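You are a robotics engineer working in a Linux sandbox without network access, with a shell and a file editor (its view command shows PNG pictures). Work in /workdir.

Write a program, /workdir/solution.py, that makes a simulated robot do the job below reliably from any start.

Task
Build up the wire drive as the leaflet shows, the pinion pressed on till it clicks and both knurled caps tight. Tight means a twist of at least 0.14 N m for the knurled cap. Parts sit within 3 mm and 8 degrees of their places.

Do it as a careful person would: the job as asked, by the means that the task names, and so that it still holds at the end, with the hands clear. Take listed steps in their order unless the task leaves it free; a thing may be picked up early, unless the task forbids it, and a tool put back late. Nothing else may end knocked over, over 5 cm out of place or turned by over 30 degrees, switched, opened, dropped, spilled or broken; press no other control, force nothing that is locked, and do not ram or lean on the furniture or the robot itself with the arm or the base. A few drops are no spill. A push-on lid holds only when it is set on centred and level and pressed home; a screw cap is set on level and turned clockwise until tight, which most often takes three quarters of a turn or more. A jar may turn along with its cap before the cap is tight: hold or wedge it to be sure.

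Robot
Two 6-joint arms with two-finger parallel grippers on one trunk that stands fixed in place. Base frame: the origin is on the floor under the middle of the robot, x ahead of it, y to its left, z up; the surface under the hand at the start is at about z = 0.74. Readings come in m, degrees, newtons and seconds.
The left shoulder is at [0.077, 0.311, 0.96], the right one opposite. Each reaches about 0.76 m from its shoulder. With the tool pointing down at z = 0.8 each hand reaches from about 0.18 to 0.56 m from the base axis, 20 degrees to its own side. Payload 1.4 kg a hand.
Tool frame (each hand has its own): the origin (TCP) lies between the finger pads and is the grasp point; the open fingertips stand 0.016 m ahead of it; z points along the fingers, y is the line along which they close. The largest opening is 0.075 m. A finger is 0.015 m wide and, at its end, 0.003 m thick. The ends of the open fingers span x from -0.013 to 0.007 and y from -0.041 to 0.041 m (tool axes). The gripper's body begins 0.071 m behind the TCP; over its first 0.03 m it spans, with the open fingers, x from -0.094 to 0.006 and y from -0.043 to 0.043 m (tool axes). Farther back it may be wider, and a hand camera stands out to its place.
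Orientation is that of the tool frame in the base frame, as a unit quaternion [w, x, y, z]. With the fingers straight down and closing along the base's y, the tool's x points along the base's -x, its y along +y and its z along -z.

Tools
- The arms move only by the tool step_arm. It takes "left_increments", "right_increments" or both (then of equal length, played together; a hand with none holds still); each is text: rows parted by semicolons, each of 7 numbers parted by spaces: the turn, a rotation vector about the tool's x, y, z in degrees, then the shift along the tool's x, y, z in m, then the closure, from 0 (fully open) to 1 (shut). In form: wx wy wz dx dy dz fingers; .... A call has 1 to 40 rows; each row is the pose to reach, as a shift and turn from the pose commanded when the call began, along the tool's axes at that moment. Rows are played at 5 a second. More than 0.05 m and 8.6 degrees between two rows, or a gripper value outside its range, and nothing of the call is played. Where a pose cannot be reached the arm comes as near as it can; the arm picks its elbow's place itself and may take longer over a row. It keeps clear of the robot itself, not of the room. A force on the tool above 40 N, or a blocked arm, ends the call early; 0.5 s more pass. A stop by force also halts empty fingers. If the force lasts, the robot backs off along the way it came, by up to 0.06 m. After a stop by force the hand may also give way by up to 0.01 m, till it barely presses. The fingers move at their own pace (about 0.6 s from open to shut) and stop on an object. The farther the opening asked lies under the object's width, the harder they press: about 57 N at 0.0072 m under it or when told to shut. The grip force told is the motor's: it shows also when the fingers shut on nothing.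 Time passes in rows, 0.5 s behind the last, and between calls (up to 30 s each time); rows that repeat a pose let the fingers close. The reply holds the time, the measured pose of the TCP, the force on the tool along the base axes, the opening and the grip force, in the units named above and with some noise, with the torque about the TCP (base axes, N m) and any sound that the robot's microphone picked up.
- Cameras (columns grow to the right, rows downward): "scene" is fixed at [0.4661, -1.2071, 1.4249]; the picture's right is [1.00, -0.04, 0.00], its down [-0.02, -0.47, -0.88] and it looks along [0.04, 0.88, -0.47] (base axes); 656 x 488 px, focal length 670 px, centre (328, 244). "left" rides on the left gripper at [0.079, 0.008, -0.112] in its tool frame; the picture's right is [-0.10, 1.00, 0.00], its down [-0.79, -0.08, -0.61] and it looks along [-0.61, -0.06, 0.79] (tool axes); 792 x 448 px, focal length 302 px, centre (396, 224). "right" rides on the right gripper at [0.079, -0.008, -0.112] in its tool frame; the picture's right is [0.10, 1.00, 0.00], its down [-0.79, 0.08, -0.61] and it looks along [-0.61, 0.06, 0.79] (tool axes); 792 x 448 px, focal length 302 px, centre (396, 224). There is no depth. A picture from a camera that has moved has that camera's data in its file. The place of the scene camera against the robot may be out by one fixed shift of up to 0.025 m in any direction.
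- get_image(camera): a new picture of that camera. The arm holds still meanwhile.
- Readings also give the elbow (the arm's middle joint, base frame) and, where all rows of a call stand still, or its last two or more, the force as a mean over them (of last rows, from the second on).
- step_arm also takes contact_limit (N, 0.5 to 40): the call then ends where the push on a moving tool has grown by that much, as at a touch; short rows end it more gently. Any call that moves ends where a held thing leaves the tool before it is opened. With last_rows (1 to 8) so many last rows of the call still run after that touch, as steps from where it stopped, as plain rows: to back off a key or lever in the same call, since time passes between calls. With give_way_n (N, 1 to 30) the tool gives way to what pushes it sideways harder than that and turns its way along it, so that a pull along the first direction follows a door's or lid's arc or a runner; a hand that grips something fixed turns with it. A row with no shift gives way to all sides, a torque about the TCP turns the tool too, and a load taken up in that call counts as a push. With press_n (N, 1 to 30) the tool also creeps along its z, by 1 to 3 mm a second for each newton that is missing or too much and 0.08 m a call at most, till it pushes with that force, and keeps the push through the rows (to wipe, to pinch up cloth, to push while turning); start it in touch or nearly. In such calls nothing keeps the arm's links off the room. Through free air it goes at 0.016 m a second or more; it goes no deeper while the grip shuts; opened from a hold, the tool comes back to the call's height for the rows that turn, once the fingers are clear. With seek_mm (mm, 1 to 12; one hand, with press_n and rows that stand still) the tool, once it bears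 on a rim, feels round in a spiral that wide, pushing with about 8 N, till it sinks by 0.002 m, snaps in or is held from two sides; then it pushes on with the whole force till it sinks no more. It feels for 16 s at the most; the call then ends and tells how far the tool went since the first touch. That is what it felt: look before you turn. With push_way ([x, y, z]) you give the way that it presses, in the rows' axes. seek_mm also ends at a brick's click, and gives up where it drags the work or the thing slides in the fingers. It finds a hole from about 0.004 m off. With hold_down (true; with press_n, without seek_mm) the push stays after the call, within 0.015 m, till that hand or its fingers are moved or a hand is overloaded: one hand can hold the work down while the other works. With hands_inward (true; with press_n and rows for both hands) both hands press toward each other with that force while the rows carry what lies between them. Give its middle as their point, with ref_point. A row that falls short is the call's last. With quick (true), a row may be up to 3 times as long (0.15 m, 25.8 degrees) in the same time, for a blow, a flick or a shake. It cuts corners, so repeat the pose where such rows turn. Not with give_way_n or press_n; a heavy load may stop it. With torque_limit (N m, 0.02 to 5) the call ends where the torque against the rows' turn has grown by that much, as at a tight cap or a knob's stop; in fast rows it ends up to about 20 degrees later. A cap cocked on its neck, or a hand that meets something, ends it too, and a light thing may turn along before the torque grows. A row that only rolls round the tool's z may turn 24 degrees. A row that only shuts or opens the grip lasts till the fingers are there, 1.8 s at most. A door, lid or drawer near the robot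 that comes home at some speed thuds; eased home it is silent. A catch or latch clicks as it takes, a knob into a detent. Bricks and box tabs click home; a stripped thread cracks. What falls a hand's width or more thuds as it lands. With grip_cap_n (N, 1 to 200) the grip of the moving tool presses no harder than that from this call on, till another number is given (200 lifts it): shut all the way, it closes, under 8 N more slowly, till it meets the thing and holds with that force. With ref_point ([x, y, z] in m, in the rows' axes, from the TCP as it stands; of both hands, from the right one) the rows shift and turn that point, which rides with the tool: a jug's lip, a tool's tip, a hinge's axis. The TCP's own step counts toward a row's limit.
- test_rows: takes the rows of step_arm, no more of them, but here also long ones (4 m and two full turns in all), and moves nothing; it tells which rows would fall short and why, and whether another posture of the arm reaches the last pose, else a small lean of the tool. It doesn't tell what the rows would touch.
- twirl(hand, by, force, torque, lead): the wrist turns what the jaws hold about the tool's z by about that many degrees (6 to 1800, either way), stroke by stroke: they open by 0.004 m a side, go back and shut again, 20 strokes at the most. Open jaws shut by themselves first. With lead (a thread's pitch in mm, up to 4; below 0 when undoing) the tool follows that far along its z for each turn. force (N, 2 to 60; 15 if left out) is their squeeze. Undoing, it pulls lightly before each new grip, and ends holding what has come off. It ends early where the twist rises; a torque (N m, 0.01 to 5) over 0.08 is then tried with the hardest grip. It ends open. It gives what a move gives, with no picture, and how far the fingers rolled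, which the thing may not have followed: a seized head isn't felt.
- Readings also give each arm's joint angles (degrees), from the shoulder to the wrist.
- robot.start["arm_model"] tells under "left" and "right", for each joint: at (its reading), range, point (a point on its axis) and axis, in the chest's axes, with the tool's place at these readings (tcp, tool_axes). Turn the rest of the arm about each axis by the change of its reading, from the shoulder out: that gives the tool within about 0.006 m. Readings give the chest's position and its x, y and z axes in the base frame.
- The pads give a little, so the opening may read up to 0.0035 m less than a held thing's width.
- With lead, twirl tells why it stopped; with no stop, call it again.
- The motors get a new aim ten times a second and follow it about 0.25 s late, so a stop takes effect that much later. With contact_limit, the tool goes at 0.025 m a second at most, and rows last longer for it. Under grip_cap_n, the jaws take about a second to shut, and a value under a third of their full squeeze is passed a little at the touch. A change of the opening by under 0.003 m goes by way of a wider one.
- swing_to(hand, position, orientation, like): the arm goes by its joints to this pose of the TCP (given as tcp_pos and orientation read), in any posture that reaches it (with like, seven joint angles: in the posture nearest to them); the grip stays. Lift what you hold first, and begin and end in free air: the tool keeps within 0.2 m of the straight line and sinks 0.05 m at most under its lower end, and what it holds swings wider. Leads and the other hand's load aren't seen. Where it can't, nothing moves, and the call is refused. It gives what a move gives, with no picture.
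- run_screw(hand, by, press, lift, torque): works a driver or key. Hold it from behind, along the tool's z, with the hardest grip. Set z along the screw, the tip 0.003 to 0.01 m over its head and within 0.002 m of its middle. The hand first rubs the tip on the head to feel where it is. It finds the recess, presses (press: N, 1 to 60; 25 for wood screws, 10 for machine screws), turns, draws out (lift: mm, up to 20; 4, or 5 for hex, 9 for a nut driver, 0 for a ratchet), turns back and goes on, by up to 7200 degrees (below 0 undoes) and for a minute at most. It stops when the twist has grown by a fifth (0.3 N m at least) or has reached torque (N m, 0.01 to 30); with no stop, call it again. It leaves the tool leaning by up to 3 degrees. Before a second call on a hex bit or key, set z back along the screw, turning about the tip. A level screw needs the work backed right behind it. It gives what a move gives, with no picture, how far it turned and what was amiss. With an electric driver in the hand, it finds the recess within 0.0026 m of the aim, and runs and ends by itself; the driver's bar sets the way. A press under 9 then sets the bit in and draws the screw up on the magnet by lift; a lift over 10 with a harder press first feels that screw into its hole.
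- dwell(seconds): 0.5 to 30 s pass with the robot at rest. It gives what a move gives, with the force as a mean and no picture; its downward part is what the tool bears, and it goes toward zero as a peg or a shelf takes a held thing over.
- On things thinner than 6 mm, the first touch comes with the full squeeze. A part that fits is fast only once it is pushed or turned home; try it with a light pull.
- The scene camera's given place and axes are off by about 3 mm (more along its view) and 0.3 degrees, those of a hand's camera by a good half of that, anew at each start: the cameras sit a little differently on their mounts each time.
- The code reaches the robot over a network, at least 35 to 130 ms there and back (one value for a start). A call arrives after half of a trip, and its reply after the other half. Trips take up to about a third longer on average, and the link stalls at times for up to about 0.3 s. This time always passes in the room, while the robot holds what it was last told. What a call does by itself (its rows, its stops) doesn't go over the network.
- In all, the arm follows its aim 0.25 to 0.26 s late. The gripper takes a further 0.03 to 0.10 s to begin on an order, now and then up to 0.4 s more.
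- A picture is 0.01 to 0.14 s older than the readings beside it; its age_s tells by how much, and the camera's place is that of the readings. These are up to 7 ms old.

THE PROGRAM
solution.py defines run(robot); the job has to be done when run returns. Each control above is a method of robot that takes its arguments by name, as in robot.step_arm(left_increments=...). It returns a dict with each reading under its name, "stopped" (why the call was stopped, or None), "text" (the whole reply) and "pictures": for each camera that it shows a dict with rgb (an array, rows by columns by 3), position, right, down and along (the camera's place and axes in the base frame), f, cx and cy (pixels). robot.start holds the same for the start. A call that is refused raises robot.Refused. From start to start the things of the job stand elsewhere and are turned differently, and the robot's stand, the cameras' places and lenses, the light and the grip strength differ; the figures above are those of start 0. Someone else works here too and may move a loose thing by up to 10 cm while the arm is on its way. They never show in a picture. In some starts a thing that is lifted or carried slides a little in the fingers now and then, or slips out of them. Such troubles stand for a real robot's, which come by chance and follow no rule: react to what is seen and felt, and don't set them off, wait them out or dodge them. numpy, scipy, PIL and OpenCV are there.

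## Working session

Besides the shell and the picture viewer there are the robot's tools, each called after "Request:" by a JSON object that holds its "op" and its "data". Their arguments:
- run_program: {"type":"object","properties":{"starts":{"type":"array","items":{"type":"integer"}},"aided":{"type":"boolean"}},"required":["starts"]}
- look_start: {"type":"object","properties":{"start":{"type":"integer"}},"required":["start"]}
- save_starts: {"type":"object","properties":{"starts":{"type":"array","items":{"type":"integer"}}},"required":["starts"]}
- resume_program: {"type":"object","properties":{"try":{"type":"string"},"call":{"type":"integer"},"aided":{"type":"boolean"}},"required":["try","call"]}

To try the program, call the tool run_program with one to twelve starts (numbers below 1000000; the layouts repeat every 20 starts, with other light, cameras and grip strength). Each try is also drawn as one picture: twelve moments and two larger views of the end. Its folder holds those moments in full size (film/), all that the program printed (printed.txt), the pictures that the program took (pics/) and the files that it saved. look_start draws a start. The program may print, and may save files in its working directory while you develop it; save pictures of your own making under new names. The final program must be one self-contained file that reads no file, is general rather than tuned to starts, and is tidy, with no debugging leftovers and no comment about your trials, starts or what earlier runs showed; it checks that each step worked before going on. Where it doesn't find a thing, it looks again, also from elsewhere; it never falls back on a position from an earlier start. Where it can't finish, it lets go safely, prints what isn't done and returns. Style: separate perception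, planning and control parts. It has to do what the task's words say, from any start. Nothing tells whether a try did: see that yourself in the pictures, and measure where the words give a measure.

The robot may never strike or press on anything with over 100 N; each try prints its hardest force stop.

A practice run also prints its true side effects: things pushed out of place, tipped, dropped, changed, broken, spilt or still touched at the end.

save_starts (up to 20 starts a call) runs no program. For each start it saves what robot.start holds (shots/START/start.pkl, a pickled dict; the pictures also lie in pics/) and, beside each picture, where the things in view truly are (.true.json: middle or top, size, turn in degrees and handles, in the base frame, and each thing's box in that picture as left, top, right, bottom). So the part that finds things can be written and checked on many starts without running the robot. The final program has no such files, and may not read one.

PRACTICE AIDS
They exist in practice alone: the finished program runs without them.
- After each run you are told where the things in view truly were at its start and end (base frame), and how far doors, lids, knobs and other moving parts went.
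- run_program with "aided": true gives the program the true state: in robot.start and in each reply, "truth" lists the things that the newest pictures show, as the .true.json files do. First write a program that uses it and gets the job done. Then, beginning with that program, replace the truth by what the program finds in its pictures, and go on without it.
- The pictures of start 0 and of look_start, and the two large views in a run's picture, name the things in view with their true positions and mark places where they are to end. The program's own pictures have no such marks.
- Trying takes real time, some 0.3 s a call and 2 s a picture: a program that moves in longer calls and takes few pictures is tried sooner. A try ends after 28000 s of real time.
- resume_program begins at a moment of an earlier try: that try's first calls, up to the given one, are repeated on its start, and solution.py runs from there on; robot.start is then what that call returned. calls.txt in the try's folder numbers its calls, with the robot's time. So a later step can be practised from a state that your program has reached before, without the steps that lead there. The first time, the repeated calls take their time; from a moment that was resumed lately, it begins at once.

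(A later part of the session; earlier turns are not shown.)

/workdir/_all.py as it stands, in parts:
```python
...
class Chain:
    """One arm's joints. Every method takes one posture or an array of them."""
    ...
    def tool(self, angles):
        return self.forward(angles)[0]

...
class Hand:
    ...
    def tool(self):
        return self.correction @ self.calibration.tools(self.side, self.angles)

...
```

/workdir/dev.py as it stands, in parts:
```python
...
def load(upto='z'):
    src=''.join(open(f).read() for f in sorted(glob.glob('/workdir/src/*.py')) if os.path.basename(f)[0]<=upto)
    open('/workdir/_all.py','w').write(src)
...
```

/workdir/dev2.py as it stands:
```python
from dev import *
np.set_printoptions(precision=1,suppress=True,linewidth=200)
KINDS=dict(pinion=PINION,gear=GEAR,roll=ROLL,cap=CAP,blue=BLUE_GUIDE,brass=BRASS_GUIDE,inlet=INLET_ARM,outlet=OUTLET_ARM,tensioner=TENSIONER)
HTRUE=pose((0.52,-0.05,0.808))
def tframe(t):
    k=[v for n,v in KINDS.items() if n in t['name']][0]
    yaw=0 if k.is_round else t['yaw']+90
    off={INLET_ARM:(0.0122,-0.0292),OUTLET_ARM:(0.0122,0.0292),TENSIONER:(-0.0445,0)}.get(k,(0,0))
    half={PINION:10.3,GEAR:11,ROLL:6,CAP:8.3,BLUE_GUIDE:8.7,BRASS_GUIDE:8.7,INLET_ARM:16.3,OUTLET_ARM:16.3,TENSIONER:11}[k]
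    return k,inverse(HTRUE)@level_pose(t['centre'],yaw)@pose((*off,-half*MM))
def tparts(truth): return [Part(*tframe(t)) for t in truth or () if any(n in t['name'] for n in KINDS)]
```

```bash
cd /workdir; grep -E "CAP|held|inspect|Trace|Error" runs/017_start0/log.txt | sed 's/ cpu.*//; s/TRUE/T/; s/tilt 0//' | cut -c1-230
```

```text
CAP stroke right 35 24
CAP begin yaw 102.2 [ 0.6 -0.5  4.5] lag [ 0.   0.2 -0. ] Tz -4 F [4.  0.9 0. ]  T [0.  0.  5.7] yaw -63  call 220 t=415
CAP end yaw -35.0 [-1.9  2.2  4.2] lag [-0.7 -0.2 -1.1] Tz 4 F [-1.9 -2.9 -3. ]  T [0.  0.  4.7] yaw 159  call 222 t=420
CAP begin yaw 102.1 [0.8 1.  7.2] lag [-0.1  0.5 -0.1] Tz -5 F [-3.2 -1.8  0. ]  T [0.  0.  4.7] yaw 159  call 225 t=428
CAP end yaw -35.0 [0.3 0.1 7. ] lag [-0.1  0.3 -1. ] Tz 5 F [-2.2 -2.9 -0.2]  T [0.  0.  4.7] yaw 22  call 227 t=433
CAP begin yaw 102.2 [0.8 1.2 2.8] lag [-0.2  0.5 -0.2] Tz -2 F [-1.8  0.  -0.2]  T [0.  0.  4.7] yaw 22  call 230 t=441
CAP end yaw -35.4 [0.8 0.4 2.9] lag [-0.5  0.  -0.7] Tz 3 F [-1.7 -3.9 -3.3]  T [0.  0.  4.7] yaw -116  call 232 t=446
CAP begin yaw 102.2 [1.  0.8 5.1] lag [-0.3  0.2 -0.3] Tz 4 F [2.9 1.5 3.4]  T [0.  0.  4.7] yaw -116  call 235 t=454
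CAP end yaw -35.1 [0.6 0.3 4.8] lag [ 0.   0.2 -0.9] Tz 3 F [-2.5 -3.6 -1.7]  T [0.  0.  3.7] yaw 108  call 237 t=459
CAP begin yaw 102.1 [0.8 0.4 0.8] lag [ 0.1 -0.  -0.1] Tz 1 F [5.  2.2 0. ]  T [0.  0.  3.7] yaw 108  call 240 t=467
CAP end yaw -35.1 [0. 1. 1.] lag [-0.4 -0.5 -0.9] Tz 3 F [-1.4 -3.3 -2.2]  T [0.  0.  3.7] yaw -28  call 242 t=472
CAP begin yaw 102.3 [1.2 0.4 2.9] lag [-0.2  0.3 -0.3] Tz -6 F [-3.3 -1.2 -0.3]  T [0.  0.  3.7] yaw -28  call 245 t=480
CAP end yaw -35.0 [0.2 0.7 3.3] lag [-0.   0.1 -1. ] Tz 4 F [-2.6 -2.6 -0.7]  T [0.  0.  2.7] yaw -165  call 247 t=485
CAP begin yaw 102.3 [1.  0.2 0.9] lag [ 0.1  0.2 -0.3] Tz -1 F [-1.1 -0.9 -1.3]  T [0.  0.  2.7] yaw -165  call 250 t=493
CAP end yaw -35.1 [0.3 0.8 0.8] lag [-0.4  0.  -0.9] Tz 6 F [-2.1 -2.5 -1.4]  T [0.  0.  2.7] yaw 58  call 252 t=498
CAP begin yaw 102.3 [ 1.3  0.9 -0.1] lag [-0.1  0.4 -0.2] Tz 5 F [1.1 0.7 0. ]  T [0.  0.  2.7] yaw 58  call 255 t=506
CAP end yaw -35.3 [ 0.2  0.6 -0. ] lag [-0.3  0.  -0.7] Tz 6 F [-2.2 -3.5 -3.4]  T [0.  0.  1.7] yaw -79  call 257 t=511
CAP begin yaw 102.1 [ 1.2  0.4 -0.6] lag [-0.1  0.3 -0.1] Tz 0 F [1.6 1.8 0. ]  T [0.  0.  1.7] yaw -79  call 260 t=520
CAP end yaw -35.1 [-0.1  1.  -0.6] lag [-0.4 -0.2 -0.9] Tz 10 F [-2.8 -3.2 -3. ]  T [0.  0.  1.7] yaw 144  call 262 t=525
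CAP begin yaw 102.1 [0.8 0.5 1.5] lag [-0.3  0.3 -0. ] Tz 0 F [-0.7 -0.4  1. ]  T [0.  0.  1.7] yaw 144  call 265 t=533
CAP end yaw -35.1 [ 0.7 -0.3  1.9] lag [-0.   0.1 -0.9] Tz 2 F [3.  2.5 3. ]  T [0.  0.  0.7] yaw 6  call 267 t=538
CAP begin yaw 102.0 [ 1.   0.6 -1.7] lag [-0.1  0.2 -0. ] Tz 0 F [-2.9 -1.5  0.7]  T [0.  0.  0.7] yaw 6  call 270 t=546
CAP end yaw 12.3 [-1.   0.2 -0.9] lag [-0.1 -0.   0.1] Tz -27 F [0.5 2.9 2.1] stopped in row 17 (right hand): the torque grew by the amount asked; the commanded pose is now the measured one T [0.  0.  0.7] yaw -74  call 272 t=551
CAP cap 6 yaw 102.6 [ 0.9  0.  -2.8] lag [ 0.2  0.2 -0.4] Tz -2 F [-3.8 -0.7  0.3]  T [0.  0.  0.7] yaw -74  call 277 t=558
CAP step yaw 100.9 [ 1.1 -0.2 -2.5] lag [ 0.1  0.2 -0.9] Tz 9 F [3.7 2.9 0.4]  T [0.  0.  0.7] yaw -74  call 278 t=559
CAP step yaw 98.9 [ 0.5  0.9 -2.3] lag [-0.3  0.3 -0.9] Tz 9 F [4.3 1.6 0.3]  T [0.  0.  0.7] yaw -74  call 279 t=560
CAP step yaw 96.8 [ 0.5  0.4 -2.2] lag [-0.4  0.  -0.8] Tz 3 F [ 3.2  1.9 -0.9]  T [0.  0.  0.7] yaw -74  call 280 t=560
CAP step yaw 95.0 [-0.1  1.3 -2. ] lag [-0.5 -0.1 -1. ] Tz 7 F [ 5.1  1.5 -1.1]  T [0.  0.  0.7] yaw -74  call 281 t=561
CAP step yaw 93.2 [-0.2  1.  -2.3] lag [-0.6 -0.2 -1.2] Tz 12 F [2.8 1.2 1.1]  T [0.  0.  0.7] yaw -74  call 282 t=562
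CAP step yaw 91.2 [-0.1  0.6 -1.9] lag [-0.3 -0.  -1.2] Tz 13 F [4.8 1.3 0.3]  T [0.  0.  0.7] yaw -74  call 283 t=563
CAP step yaw 89.1 [-0.8  1.2 -2.6] lag [-0.5 -0.1 -1.2] Tz 13 F [-1.6 -0.9 -0.6]  T [0.  0.  0.7] yaw -74  call 284 t=564
CAP step yaw 87.3 [-0.6  1.3 -2.3] lag [-0.4 -0.1 -1.4] Tz 12 F [3.3 0.8 1.3]  T [0.  0.  0.7] yaw -74  call 285 t=564
CAP step yaw 85.3 [-1.   1.6 -3. ] lag [-0.4 -0.1 -1.3] Tz 14 F [-0.1 -0.2  0.4]  T [0.  0.  0.7] yaw -74  call 286 t=565
CAP step yaw 83.1 [-0.4  1.6 -2.4] lag [-0.5 -0.1 -1.2] Tz 16 F [3.8 1.4 1. ]  T [0.  0.  0.7] yaw -74  call 287 t=566
CAP after yaw 83.1 [-0.9  1.8 -2. ] lag [-0.5 -0.1 -1.2] Tz 16 F [3.8 1.4 1. ]  T [0.  0.  0.7] yaw -74  call 288 t=566
CAP cap 10 yaw 102.4 [ 1.2 -0.2 -0.1] lag [ 0.2 -0.  -0.3] Tz -5 F [-3.2 -1.3  0.1]  T [0.  0.  0.7] yaw -74  call 291 t=570
CAP step yaw 100.7 [0.2 0.9 0.4] lag [-0.3 -0.  -0.7] Tz 4 F [3.7 0.6 3. ]  T [0.  0.  0.7] yaw -74  call 292 t=571
CAP step yaw 98.9 [-0.1  1.7  0.1] lag [-0.7 -0.  -0.9] Tz 11 F [3.4 0.8 3.6]  T [0.  0.  0.7] yaw -74  call 293 t=572
CAP step yaw 97.0 [-0.2  2.   0.2] lag [-0.8 -0.3 -1.1] Tz 11 F [3.9 0.5 5.5]  T [0.  0.  0.7] yaw -74  call 294 t=573
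CAP step yaw 95.4 [-0.4  2.   0.1] lag [-1.  -0.3 -1.4] Tz 10 F [3.9 0.1 3.4]  T [0.  0.  0.7] yaw -74  call 295 t=574
CAP step yaw 93.5 [-0.6  2.3  0.1] lag [-0.7 -0.3 -1.5] Tz 15 F [3.9 0.2 2.8]  T [0.  0.  0.7] yaw -74  call 296 t=574
CAP step yaw 91.6 [-0.7  2.8 -0.1] lag [-1.  -0.1 -1.7] Tz 18 F [3.5 0.6 4. ]  T [0.  0.  0.7] yaw -74  call 297 t=575
CAP step yaw 89.5 [-0.9  2.9  0.4] lag [-0.8  0.  -1.6] Tz 21 F [2.9 0.2 3.3]  T [0.  0.  0.7] yaw -74  call 298 t=576
CAP step yaw 87.7 [-1.   2.8  0.2] lag [-0.7 -0.2 -1.7] Tz 18 F [3.  0.8 3.8]  T [0.  0.  0.7] yaw -74  call 299 t=577
CAP step yaw 85.7 [-0.9  3.   0.1] lag [-1.2  0.1 -1.7] Tz 16 F [3.5 0.  3.7]  T [0.  0.  0.7] yaw -74  call 300 t=578
CAP step yaw 83.6 [-0.5  2.6  0.3] lag [-0.9 -0.2 -1.6] Tz 17 F [3.9 1.3 2.4]  T [0.  0.  0.7] yaw -74  call 301 t=579
CAP after yaw 83.5 [-0.7  2.9  0.5] lag [-1.1 -0.1 -1.5] Tz 17 F [3.9 1.3 2.4]  T [0.  0.  0.7] yaw -74  call 302 t=579
CAP cap 15 yaw 102.3 [ 0.8  0.3 -0.3] lag [-0.1 -0.  -0.3] Tz 6 F [3.3 2.  3.2]  T [0.  0.  0.7] yaw -74  call 305 t=583
CAP step yaw 101.1 [ 0.8  0.6 -0.3] lag [-0.5  0.2 -1.1] Tz 17 F [4.1 0.9 3.4]  T [0.  0.  0.7] yaw -74  call 306 t=583
CAP step yaw 99.1 [0.  2.2 0.2] lag [-0.6  0.1 -1.1] Tz 15 F [4.1 0.4 2.5]  T [0.  0.  0.7] yaw -74  call 307 t=584
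CAP step yaw 97.4 [-0.   2.1 -0.1] lag [-0.6 -0.  -1.5] Tz 14 F [3.6 1.9 2.8]  T [0.  0.  0.7] yaw -74  call 308 t=585
CAP step yaw 95.4 [-0.1  2.3 -0.2] lag [-0.7 -0.  -1.4] Tz 7 F [0.3 0.6 0.5]  T [0.  0.  0.7] yaw -74  call 309 t=586
CAP step yaw 93.3 [-0.7  2.7 -0.1] lag [-0.8  0.  -1.4] Tz 26 F [4.  1.5 2.1]  T [0.  0.  0.7] yaw -74  call 310 t=587
CAP step yaw 91.8 [-0.7  2.6 -0.6] lag [-0.9 -0.  -1.8] Tz 23 F [-1.3 -1.2  1.5]  T [0.  0.  0.7] yaw -74  call 311 t=588
CAP step yaw 89.8 [-0.6  2.5 -0.1] lag [-0.8 -0.  -1.8] Tz 28 F [3.  0.1 3. ]  T [0.  0.  0.7] yaw -74  call 312 t=589
CAP step yaw 87.8 [-0.6  2.4 -0.5] lag [-0.8 -0.2 -1.9] Tz 25 F [ 3.8 -0.1  4.7]  T [0.  0.  0.7] yaw -74  call 313 t=590
CAP step yaw 85.8 [-0.7  3.3 -0.3] lag [-0.8  0.4 -1.9] Tz 26 F [2.9 0.8 2.2]  T [0.  0.  0.7] yaw -74  call 314 t=590
CAP step yaw 83.9 [-0.6  3.  -0.5] lag [-0.5  0.1 -2. ] Tz 24 F [2.5 0.8 4.5]  T [0.  0.  0.7] yaw -74  call 315 t=591
CAP after yaw 83.8 [-1.2  3.2 -0.2] lag [-0.6  0.  -1.9] Tz 24 F [2.5 0.8 4.5]  T [0.  0.  0.7] yaw -78  call 316 t=591
CAP cap 20 yaw 102.5 [ 1.  -0.2 -3.5] lag [ 0.2  0.1 -0.3] Tz -2 F [-1.6  0.  -0.2]  T [0.  0.  0.7] yaw -78  call 319 t=596
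CAP step yaw 101.2 [ 1.   0.  -3.3] lag [-0.   0.3 -1.2] Tz 17 F [5.7 2.1 1.6]  T [0.  0.  0.7] yaw -78  call 320 t=596
CAP step yaw 99.4 [ 0.   1.2 -3.2] lag [-0.3  0.3 -1.4] Tz 15 F [5.3 1.6 0.1]  T [0.  0.  0.7] yaw -78  call 321 t=597
CAP step yaw 97.1 [ 0.   1.8 -3.2] lag [-0.5  0.2 -1.2] Tz 9 F [-0.3  0.   0.9]  T [0.  0.  0.7] yaw -78  call 322 t=598
CAP step yaw 95.1 [ 0.4  1.4 -2.8] lag [-0.5  0.2 -1.2] Tz 21 F [4.1 0.8 0.6]  T [0.  0.  0.7] yaw -78  call 323 t=599
CAP step yaw 93.1 [ 0.2  1.3 -2.8] lag [-0.6 -0.  -1.2] Tz 21 F [5.8 1.9 1.6]  T [0.  0.  0.7] yaw -78  call 324 t=600
CAP step yaw 91.4 [-0.1  1.8 -2.9] lag [-0.6  0.  -1.5] Tz 19 F [5.5 0.9 0.5]  T [0.  0.  0.7] yaw -78  call 325 t=601
CAP step yaw 89.6 [-0.4  2.2 -3. ] lag [-0.4 -0.  -1.7] Tz 22 F [3.9 1.2 0.5]  T [0.  0.  0.7] yaw -78  call 326 t=602
CAP step yaw 87.7 [-0.1  2.  -2.9] lag [-0.7  0.1 -1.8] Tz 23 F [3.8 2.4 0.4]  T [0.  0.  0.7] yaw -78  call 327 t=602
CAP step yaw 85.9 [-0.1  2.7 -2.8] lag [-0.6  0.2 -1.9] Tz 27 F [4.4 1.  0.5]  T [0.  0.  0.7] yaw -78  call 328 t=603
CAP step yaw 84.0 [-0.1  2.6 -2.8] lag [-0.4  0.2 -2. ] Tz 26 F [ 2.4  2.  -0.2]  T [0.  0.  0.7] yaw -78  call 329 t=604
CAP after yaw 83.9 [-0.5  2.4 -2.5] lag [-0.4  0.2 -2. ] Tz 26 F [ 2.4  2.  -0.2]  T [0.  0.  0.7] yaw -78  call 330 t=604
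CAP cap 30 yaw 102.2 [ 0.4  0.6 -1.5] lag [ 0.1  0.2 -0.2] Tz -2 F [-3.8 -1.  -1.4]  T [0.  0.  0.7] yaw -78  call 333 t=608
CAP step yaw 101.3 [ 0.1  1.1 -1.1] lag [-0.2  0.5 -1.3] Tz 30 F [5.2 1.1 2.9]  T [0.  0.  0.7] yaw -78  call 334 t=609
CAP step yaw 99.4 [ 0.1  1.  -1.2] lag [-0.3  0.3 -1.4] Tz 30 F [4.  0.3 3.4]  T [0.  0.  0.7] yaw -78  call 335 t=610
CAP step yaw 97.3 [-0.6  1.4 -1.4] lag [-0.3  0.1 -1.3] Tz 13 F [-4.5 -1.6 -0.7]  T [0.  0.  0.7] yaw -78  call 336 t=610
CAP step yaw 95.1 [-0.8  1.3 -1.1] lag [-0.4  0.1 -1.1] Tz 23 F [-0.2 -1.3  1.2]  T [0.  0.  0.7] yaw -78  call 337 t=612
CAP step yaw 93.5 [-0.8  0.9 -1.1] lag [-0.4 -0.1 -1.5] Tz 27 F [ 3.  -0.4  2.8]  T [0.  0.  0.7] yaw -78  call 338 t=613
CAP step yaw 91.9 [-0.9  1.1 -1. ] lag [-0.4 -0.  -1.9] Tz 41 F [ 4.  -0.4  2.7]  T [0.  0.  0.7] yaw -78  call 339 t=613
CAP step yaw 89.8 [-1.   1.3 -1.3] lag [-0.5  0.4 -1.8] Tz 42 F [ 0.3 -0.7  4.5]  T [0.  0.  0.7] yaw -78  call 340 t=614
CAP step yaw 88.5 [-1.   1.4 -1.3] lag [-0.3  0.5 -2.5] Tz 50 F [2.2 0.  2.8]  T [0.  0.  0.7] yaw -78  call 341 t=615
CAP step yaw 86.8 [-0.9  1.6 -1.1] lag [-0.5  0.4 -2.9] Tz 58 F [4.5 0.8 2.8]  T [0.  0.  0.7] yaw -78  call 342 t=616
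CAP step yaw 84.4 [-0.6  1.2 -1. ] lag [-0.3  0.5 -2.4] Tz 50 F [ 3.9 -0.4  4. ]  T [0.  0.  0.7] yaw -78  call 343 t=617
CAP after yaw 84.3 [-0.9  1.6 -0.9] lag [-0.3  0.5 -2.4] Tz 50 F [ 3.9 -0.4  4. ]  T [0.  0.  0.7] yaw -78  call 344 t=617
CAP cap 200 yaw 102.1 [ 1.1  0.5 -0.5] lag [-0.3  0.1 -0.2] Tz -3 F [-3.3 -1.  -0.1]  T [0.  0.  0.7] yaw -78  call 347 t=620
CAP step yaw 101.6 [ 0.5  1.  -0.2] lag [-0.3  0.5 -1.7] Tz 49 F [4.2 0.4 3.4]  T [0.  0.  0.7] yaw -78  call 348 t=621
CAP step yaw 100.3 [ 0.6  1.1 -0.3] lag [-0.5  0.8 -2.4] Tz 70 F [6.1 1.7 5. ]  T [0.  0.  0.7] yaw -78  call 349 t=622
CAP step yaw 98.6 [-0.4  2.4 -0.3] lag [-0.6  0.9 -2.6] Tz 69 F [4.8 0.5 4.7]  T [0.  0.  0.7] yaw -78  call 350 t=623
CAP step yaw 95.6 [-0.3  1.8 -0.1] lag [-0.6  0.4 -1.6] Tz 35 F [6.1 0.7 3.2]  T [0.  0.  0.7] yaw -78  call 351 t=624
CAP step yaw 93.9 [-0.5  1.9 -0.2] lag [-0.6  0.4 -2. ] Tz 48 F [4.2 1.1 3.5]  T [0.  0.  0.7] yaw -78  call 352 t=624
CAP step yaw 92.3 [-0.7  1.8 -0.1] lag [-0.7  0.2 -2.4] Tz 50 F [3.8 0.7 1.8]  T [0.  0.  0.7] yaw -78  call 353 t=625
CAP step yaw 90.6 [-0.8  1.9 -0.3] lag [-0.6  0.2 -2.7] Tz 59 F [3.8 0.1 2.7]  T [0.  0.  0.7] yaw -78  call 354 t=626
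CAP step yaw 88.9 [-0.2  1.   0. ] lag [-0.6  0.4 -3. ] Tz 75 F [ 4.7 -0.1  4.3]  T [0.  0.  0.7] yaw -78  call 355 t=627
CAP step yaw 87.4 [-0.9  1.5 -0.3] lag [-0.4  0.6 -3.5] Tz 77 F [ 2.9 -0.3  3. ]  T [0.  0.  0.7] yaw -78  call 356 t=628
CAP step yaw 85.6 [-0.9  1.3 -0.3] lag [-0.6  0.6 -3.7] Tz 76 F [ 4.2 -1.4  3.7]  T [0.  0.  0.7] yaw -78  call 357 t=628
CAP after yaw 85.6 [-1.3  1.5  0. ] lag [-0.6  0.7 -3.6] Tz 76 F [ 4.2 -1.4  3.7]  T [0.  0.  0.7] yaw -78  call 358 t=628
  inspect 0.79 0.00 8 [0.2 0.0 0.2|-0.0 0.1 -0.0] [0.0 0.0 0.0|0.0 0.0 0.0] T [0.  0.  0.7] yaw -78 
```

```bash
cd /workdir; cat > t9.py <<'E'
from dev2 import *
for run in ('013_start1','013_start14'):
    data,start=pickle.load(open(f'runs/{run}/fric.pkl','rb'));C={s:Chain(start,s) for s in('left','right')}
    for s in C:
        E=np.array([np.r_[(C[s].tool(d[s]['q'])-C[s].tool(d[s]['qc']))[:3,3]*1e3,np.degrees(d[s]['q']-d[s]['qc'])*10] for d in data])
        tags=[d['tag'] for d in data]
        print(run,s)
        for i in range(4):print('  ',tags[i],E[i])
        for a in range(4,214,42): print('  ',tags[a],'mean',E[a:a+42].mean(0),'sd',E[a:a+42].std(0))
E
export OMP_NUM_THREADS=1 OPENBLAS_NUM_THREADS=1; python t9.py; grep -h "rows" runs/015_start0/log.txt | awk '{print}' | cut -c1-75 | sed -n 1,70p
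```

```text
013_start1 left
   up [ 0.  -0.2  1.1 -0.8  1.8 -4.7  4.8 -2.5 -0.5]
   go [-1.6 -0.1  0.9 -0.8 -1.3 -1.1  5.9 -2.6 -0.1]
   hold [-1.6 -0.1  1.  -0.8 -1.4 -1.3  6.1 -2.6 -0.1]
   hold [-1.5 -0.1  1.  -0.8 -1.2 -1.6  6.2 -2.6 -0.1]
   j0 mean [ 0.1 -0.1 -0.1 -0.4  0.5 -0.7  0.4 -1.3  0.6] sd [0.6 0.5 0.9 0.6 1.4 1.8 1.2 0.7 0.5]
   j3 mean [-0.2  0.4  0.1 -0.6  0.7 -1.7  2.5 -0.3  0.6] sd [0.5 0.4 0.5 0.7 0.6 1.9 2.4 1.6 1.5]
   rand mean [-0.3  0.1  0.1 -0.3  0.1 -0.7  1.6 -0.6  0.5] sd [0.8 0.6 1.2 0.8 1.8 2.2 2.4 1.5 1.9]
   rand mean [ 0.2 -0.4  0.4 -0.3  1.8 -4.4  4.5 -2.   1.2] sd [0.6 0.9 1.3 0.7 1.6 2.8 3.3 2.2 1.5]
   z0 mean [ 0.7 -0.7  0.3 -0.2  4.1 -8.4  7.7 -2.9 -0.1] sd [0.8 0.5 1.3 0.6 2.4 2.4 2.4 0.7 0.9]
013_start1 right
   up [-0.8 -0.5 -0.9  0.6  3.1 -2.1  4.2  1.8 -4.2]
   go [-0.7  0.3 -0.4  0.4  2.8 -4.8  5.4 -0.1  2.6]
   hold [-0.7  0.4 -0.3  0.5  2.9 -5.2  5.7 -0.1  2.7]
   hold [-0.7  0.5 -0.3  0.6  3.  -5.4  5.8 -0.   2.8]
   j0 mean [-0.6  0.4 -0.5  1.   0.6 -0.4  1.1  0.9 -0.2] sd [0.5 0.4 1.  0.5 1.9 3.5 2.5 0.5 1.3]
   j3 mean [-0.5  0.1 -0.7  0.7  0.1  1.2 -0.4  0.7 -1.5] sd [0.7 0.6 0.9 0.5 0.9 3.  2.1 1.4 1.6]
   rand mean [-0.7 -0.1 -0.7  0.5 -1.   3.2 -1.6  0.9 -0.1] sd [0.7 0.7 1.5 0.9 2.  3.8 3.4 1.9 2.1]
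   rand mean [-0.6 -0.6 -0.6 -0.3 -0.6  2.2 -0.4 -0.4 -1.2] sd [0.8 0.7 1.3 0.9 2.  3.4 3.3 1.9 2. ]
   z0 mean [-0.9 -1.1  0.7 -0.8 -1.8  1.2  2.4 -1.1 -2.4] sd [0.6 0.4 1.5 0.4 1.5 3.3 3.1 0.4 0.7]
013_start14 left
   up [-0.9  0.7  0.4 -0.5  0.8 -2.1  4.2  0.7 -2.9]
   go [-2.1  0.4  1.5  0.4 -6.5  7.3 -2.1  2.4 -0.3]
   hold [-2.1  0.3  1.4  0.5 -6.5  7.4 -2.3  2.5 -0.2]
   hold [-2.2  0.3  1.3  0.5 -6.6  7.9 -2.6  2.5 -0.2]
   j0 mean [ 0.3  0.3  0.3  0.2 -0.3  0.2 -0.8  1.6 -0.5] sd [0.6 0.5 0.8 0.6 1.6 2.7 2.5 0.6 0.5]
   j3 mean [-0.1  0.1  0.4  0.2 -0.6  0.1  0.2  0.6 -1.5] sd [0.7 0.6 0.7 0.7 0.7 2.3 2.4 1.2 2. ]
   rand mean [-0.1 -0.2  0.3  0.5 -1.   1.1 -0.8  0.7 -0.7] sd [0.7 0.6 1.2 0.7 1.9 2.9 2.5 1.5 2.2]
   rand mean [ 0.1 -0.3  0.3  0.6 -0.1 -0.6  0.7  0.4 -1.3] sd [0.8 0.6 1.5 0.6 1.6 2.4 3.2 1.6 2. ]
   z0 mean [ 0.3 -0.3 -0.1  0.5  0.4 -0.3 -0.4 -0.3 -1.7] sd [0.5 0.6 1.6 0.7 1.5 2.4 3.4 0.5 0.8]
013_start14 right
   up [-0.6  0.8 -0.1  0.5  2.5 -3.1  4.7 -0.6  4.1]
   go [-0.9 -1.3  0.8 -1.2  0.1 -2.9  6.3 -0.2  3.6]
   hold [-1.  -0.8  0.7 -0.7  1.9 -6.   8.9 -0.5  3. ]
   hold [-0.8 -0.4  0.6 -0.4  3.  -7.7  9.4 -0.4  3.3]
   j0 mean [ 0.1 -0.1  0.1 -0.7  0.3 -0.7  0.6 -1.6  0.7] sd [0.5 0.7 1.1 0.8 2.3 3.1 2.1 0.6 1. ]
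   j3 mean [ 0.  -0.  -0.2 -0.6  0.8 -1.1  0.9 -1.7  0.1] sd [0.8 0.6 1.2 0.6 0.7 3.3 2.1 1.5 1.6]
   rand mean [ 0.  -0.5 -0.2 -0.9  0.3 -0.4  0.8 -0.9  0.7] sd [0.7 0.7 1.5 0.6 1.8 3.9 2.8 1.5 2.2]
   rand mean [-0.3 -0.7 -0.2 -1.4 -0.6  1.3  0.2 -2.5 -0.3] sd [0.8 0.5 1.4 0.6 2.4 3.4 3.  1.6 1.8]
   z0 mean [-0.6 -1.1  0.4 -1.5  0.  -1.5  4.1 -2.7 -1.8] sd [0.8 0.5 1.4 0.4 1.6 2.9 3.  0.5 1. ]
    r rows 14  miss [-0.7  0.7 -0.6] F [-0.7 -0.8 -0.6] T [ 0. -2.  0.] gap
    r rows 9  miss [-0.3 -1.3  1. ] F [-1.   0.3  1. ] T [-1.  1.  1.] gap 
    r rows 9  miss [2.3 0.9 1.3] F [ 0.3 -0.4 -1. ] T [-2.  0. -5.] gap 75.
    r rows 14  miss [-0.8  1.  -2.2] F [2.1 0.1 0.4] T [1. 2. 1.] gap 75.0 
    r rows 9  miss [ 1.2  0.4 -1. ] F [ 0.2  0.3 -0.6] T [-3. -2.  1.] gap 
    r rows 10  miss [-2.3  0.6  0.7] F [-1.2  0.   0.5] T [2. 0. 1.] gap 75
    r rows 14  miss [ 1.8 -2.1 -2.3] F [-1.   0.8 -0.6] T [-3. -5.  0.] gap
    l rows 16  miss [-1.   0.2  1.7] F [-1.2  1.2 -1.1] T [-2.  1. -2.] gap
    l rows 9  miss [0.5 0.6 0.2] F [0.1 0.3 1.3] T [ 1.  0. -1.] gap 75.2 
    l rows 10  miss [ 2.8 -1.2  0.3] F [-2.3  0.8 -0.4] T [ 1. -2.  1.] gap
    l rows 14  miss [-1.  -0.2 -2.8] F [ 2.3 -0.9  0.4] T [-2.  7. -1.] gap
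    l rows 9  miss [ 0.7 -0.2 -0.7] F [ 0.6 -0.9  0.3] T [-2. -3. -2.] gap 
    l rows 11  miss [-1.6  0.6  1.6] F [-0.3 -0.3  0.6] T [0. 0. 4.] gap 75
    l rows 14  miss [ 1.5  0.2 -2.7] F [0.6 1.  0. ] T [ 1.  0. -4.] gap 75
    r rows 27  miss [ 2.7 -1.6  0. ] F [ 0.1 -0.4  0.5] T [ 1.  1. -2.] gap
    r rows 3  miss [ 0.1 -1.3 -0. ] F [-1.3 -2.7 -0.6] T [-2.  1. -2.] gap 
    r rows 7 {'contact_limit': 15} miss [-0.  -0.4 -1.1] F [-2.5 -2.9  1.3]
    r rows 1  miss [ 0.3  0.3 -1.3] F [-2.3 -3.4  0.4] T [ 1.  0. -1.] gap 
    r rows 1  miss [ 0.2  0.4 -1.2] F [-1.1 -1.4 -0.4] T [ 0. -1.  1.] gap 
    r rows 6  miss [-0.3 -0.2 -4.5] F [ 0.2 -0.7 -0.2] T [ 3. -1.  0.] gap 
    r rows 5  miss [-0.   0.4 -2.5] F [ 0.7  0.2 -2.1] T [0. 0. 2.] gap 34.
    r rows 3  miss [0.2 0.1 2.9] F [0.8 0.9 0.5] T [-5.  2.  1.] gap 34.2 
    r rows 7 {'contact_limit': 15} miss [ 0.8 -0.2  1.7] F [-1.5 -0.4  0.8]
    r rows 1  miss [ 0.6 -0.   1.7] F [ 0.3 -0.1  1.5] T [ 1. -2.  2.] gap 
    r rows 4 {'contact_limit': 25} miss [-0.3 -0.5 -3. ] F [-0.2 -0.3 -1.8]
    r rows 13  miss [-1.5 -1.7 -0.1] F [-2.2 -0.8 -1. ] T [1. 1. 1.] gap 16
    r rows 4  miss [1.  1.  2.7] F [ 1.1 -0.2  0.9] T [0. 1. 4.] gap 16.9 
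    r rows 3  miss [0.4 0.4 0.1] F [1.3 0.6 0. ] T [-1.  5. -2.] gap 16.9 
    r rows 5 {'contact_limit': 14} miss [ 0.6 -0.1  2. ] F [0.2 0.2 0.2] T 
    r rows 6 {'contact_limit': 30} miss [ 0.8 -0.4  1.8] F [-2.7 -1.4  2.5]
    r rows 1  miss [0.  0.2 0.4] F [-3.6 -2.7 -0.9] T [3. 4. 4.] gap 16.9 
    r rows 1  miss [1.6 1.3 1.8] F [-2.4 -1.2 -0.3] T [1. 0. 1.] gap 33.6 
    r rows 6  miss [ 1.5  1.1 -4.1] F [ 0.1  0.2 -0.5] T [2. 2. 1.] gap 33.
    r rows 20  miss [-1.1  0.6  0.9] F [ 1.5 -1.5  0.7] T [ 0.  1. -2.] gap
    l rows 15  miss [-0.5  2.8 -0.1] F [ 0.8 -0.6  0.8] T [-1.  0. -1.] gap
    l rows 4  miss [ 0.2 -1.  -0. ] F [ 0.9 -0.4  0.3] T [ 3.  3. -7.] gap 
    l rows 6 {'contact_limit': 15} miss [-1.  -0.5  0.8] F [-1.2  0.   1. ]
    l rows 1  miss [-0.7 -0.4  0.3] F [-0.5  0.6  0.3] T [ 5. -3. -2.] gap 
    l rows 3 {'contact_limit': 25} miss [-0.7 -0.6 -1.3] F [-1.5  0.4 -1.8]
    l rows 16  miss [-2.1 -1.   1.9] F [0.6 0.1 0.7] T [ 2. -1. -2.] gap 17
    l rows 5  miss [2.  1.3 0.7] F [-0.1  0.5  0.7] T [4. 3. 3.] gap 17.3 
    l rows 4  miss [1.3 1.2 0.1] F [0.8 1.  0.5] T [1. 1. 1.] gap 17.3 
    l rows 4  miss [ 0.4  1.2 -1. ] F [ 1.9 -1.2  0.9] T [ 0.  1. -1.] gap 
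    l rows 5 {'contact_limit': 14} miss [ 0.3  0.5 -2.5] F [ 2.6 -2.2 -0.2]
    l rows 9 {'contact_limit': 15} miss [-0.2  0.2  0.5] F [ 0.6 -0.6  0.5]
    l rows 1  miss [ 0. -0.  0.] F [1.  0.3 1.6] T [4. 3. 1.] gap 17.3 
    l rows 1  miss [ 0.9 -0.9  0.3] F [-1.6  2.  -0.3] T [0. 4. 2.] gap 34.
    l rows 6  miss [ 0.7 -0.8 -4.1] F [ 0.5  0.4 -0.7] T [ 2. -2.  2.] gap 
    l rows 13  miss [-1.1 -0.7 -0.9] F [ 0.9 -0.8 -0.2] T [1. 3. 0.] gap 34
    l rows 3  miss [-0.3  0.7  2.5] F [-1.3  0.5  0.6] T [ 4.  2. -2.] gap 
    l rows 7 {'contact_limit': 15} miss [0.2 0.5 0.5] F [-1.8  0.7  0.9] T 
    l rows 1  miss [ 0.7 -0.7  0.8] F [0.2 1.1 1.1] T [ 1.  3. -2.] gap 17.
    l rows 3 {'contact_limit': 25} miss [ 1.1 -0.8 -1.7] F [ 0.6  0.  -1.7]
    l rows 16  miss [-1.6  0.5  1.2] F [ 0.8 -1.6 -0.6] T [-1.  3. -5.] gap
    l rows 4  miss [0.6 0.6 1.5] F [ 0.8 -0.4  0.7] T [ 4. -3.  4.] gap 17.
    l rows 3  miss [ 0.3  0.6 -2.2] F [ 1.9 -1.9  0.2] T [3. 4. 0.] gap 17.
    l rows 4  miss [-0.4 -0.9  0.3] F [ 1.7 -0.5  0.4] T [-1.  3. -3.] gap 
    l rows 5 {'contact_limit': 14} miss [-0.5 -0.2  0.7] F [ 2.6 -2.7  0.2]
    l rows 9 {'contact_limit': 15} miss [-0.4  0.   2. ] F [0.2 0.4 0. ] T 
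    l rows 1  miss [-0.5 -0.1 -0.3] F [ 1.7 -1.  -0.5] T [ 1.  2. -2.] gap 
    l rows 1  miss [ 0.2  0.9 -1.5] F [ 1.5 -1.4  0. ] T [4. 1. 2.] gap 34.
    l rows 6  miss [ 2.1 -0.9 -1.2] F [ 2.4 -1.6  0.7] T [-3. -2.  0.] gap 
    l rows 25  miss [ 0.3 -0.4  0.1] F [ 0.9  0.4 -0.4] T [-1. -3.  0.] gap
    r rows 24  miss [0.1 0.5 3.2] F [-0.4  0.4  0.4] T [-1.  1.  2.] gap 44
    r rows 4  miss [-0.7 -0.3 -0.4] F [-1.4 -0.4  1.4] T [-2.  1.  3.] gap 
    r rows 7 {'contact_limit': 15} miss [-2.4 -1.9  2.3] F [-8.1 -3.2  8.1]
    r rows 6  miss [ 0.8  0.6 -3.8] F [ 1.9  1.8 -0.8] T [-1.  0. -3.] gap 
    r rows 25  miss [-0.   0.3 -0.8] F [0.9 0.9 0.7] T [ 1.  0. -1.] gap 42
    l rows 19  miss [-2.7 -0.9  1.7] F [0.7 0.3 0.4] T [ 4. -2.  2.] gap 51
    l rows 4  miss [-0.9 -0.3  1.2] F [-2.3  0.4  0.3] T [-2.  4. -3.] gap 
```

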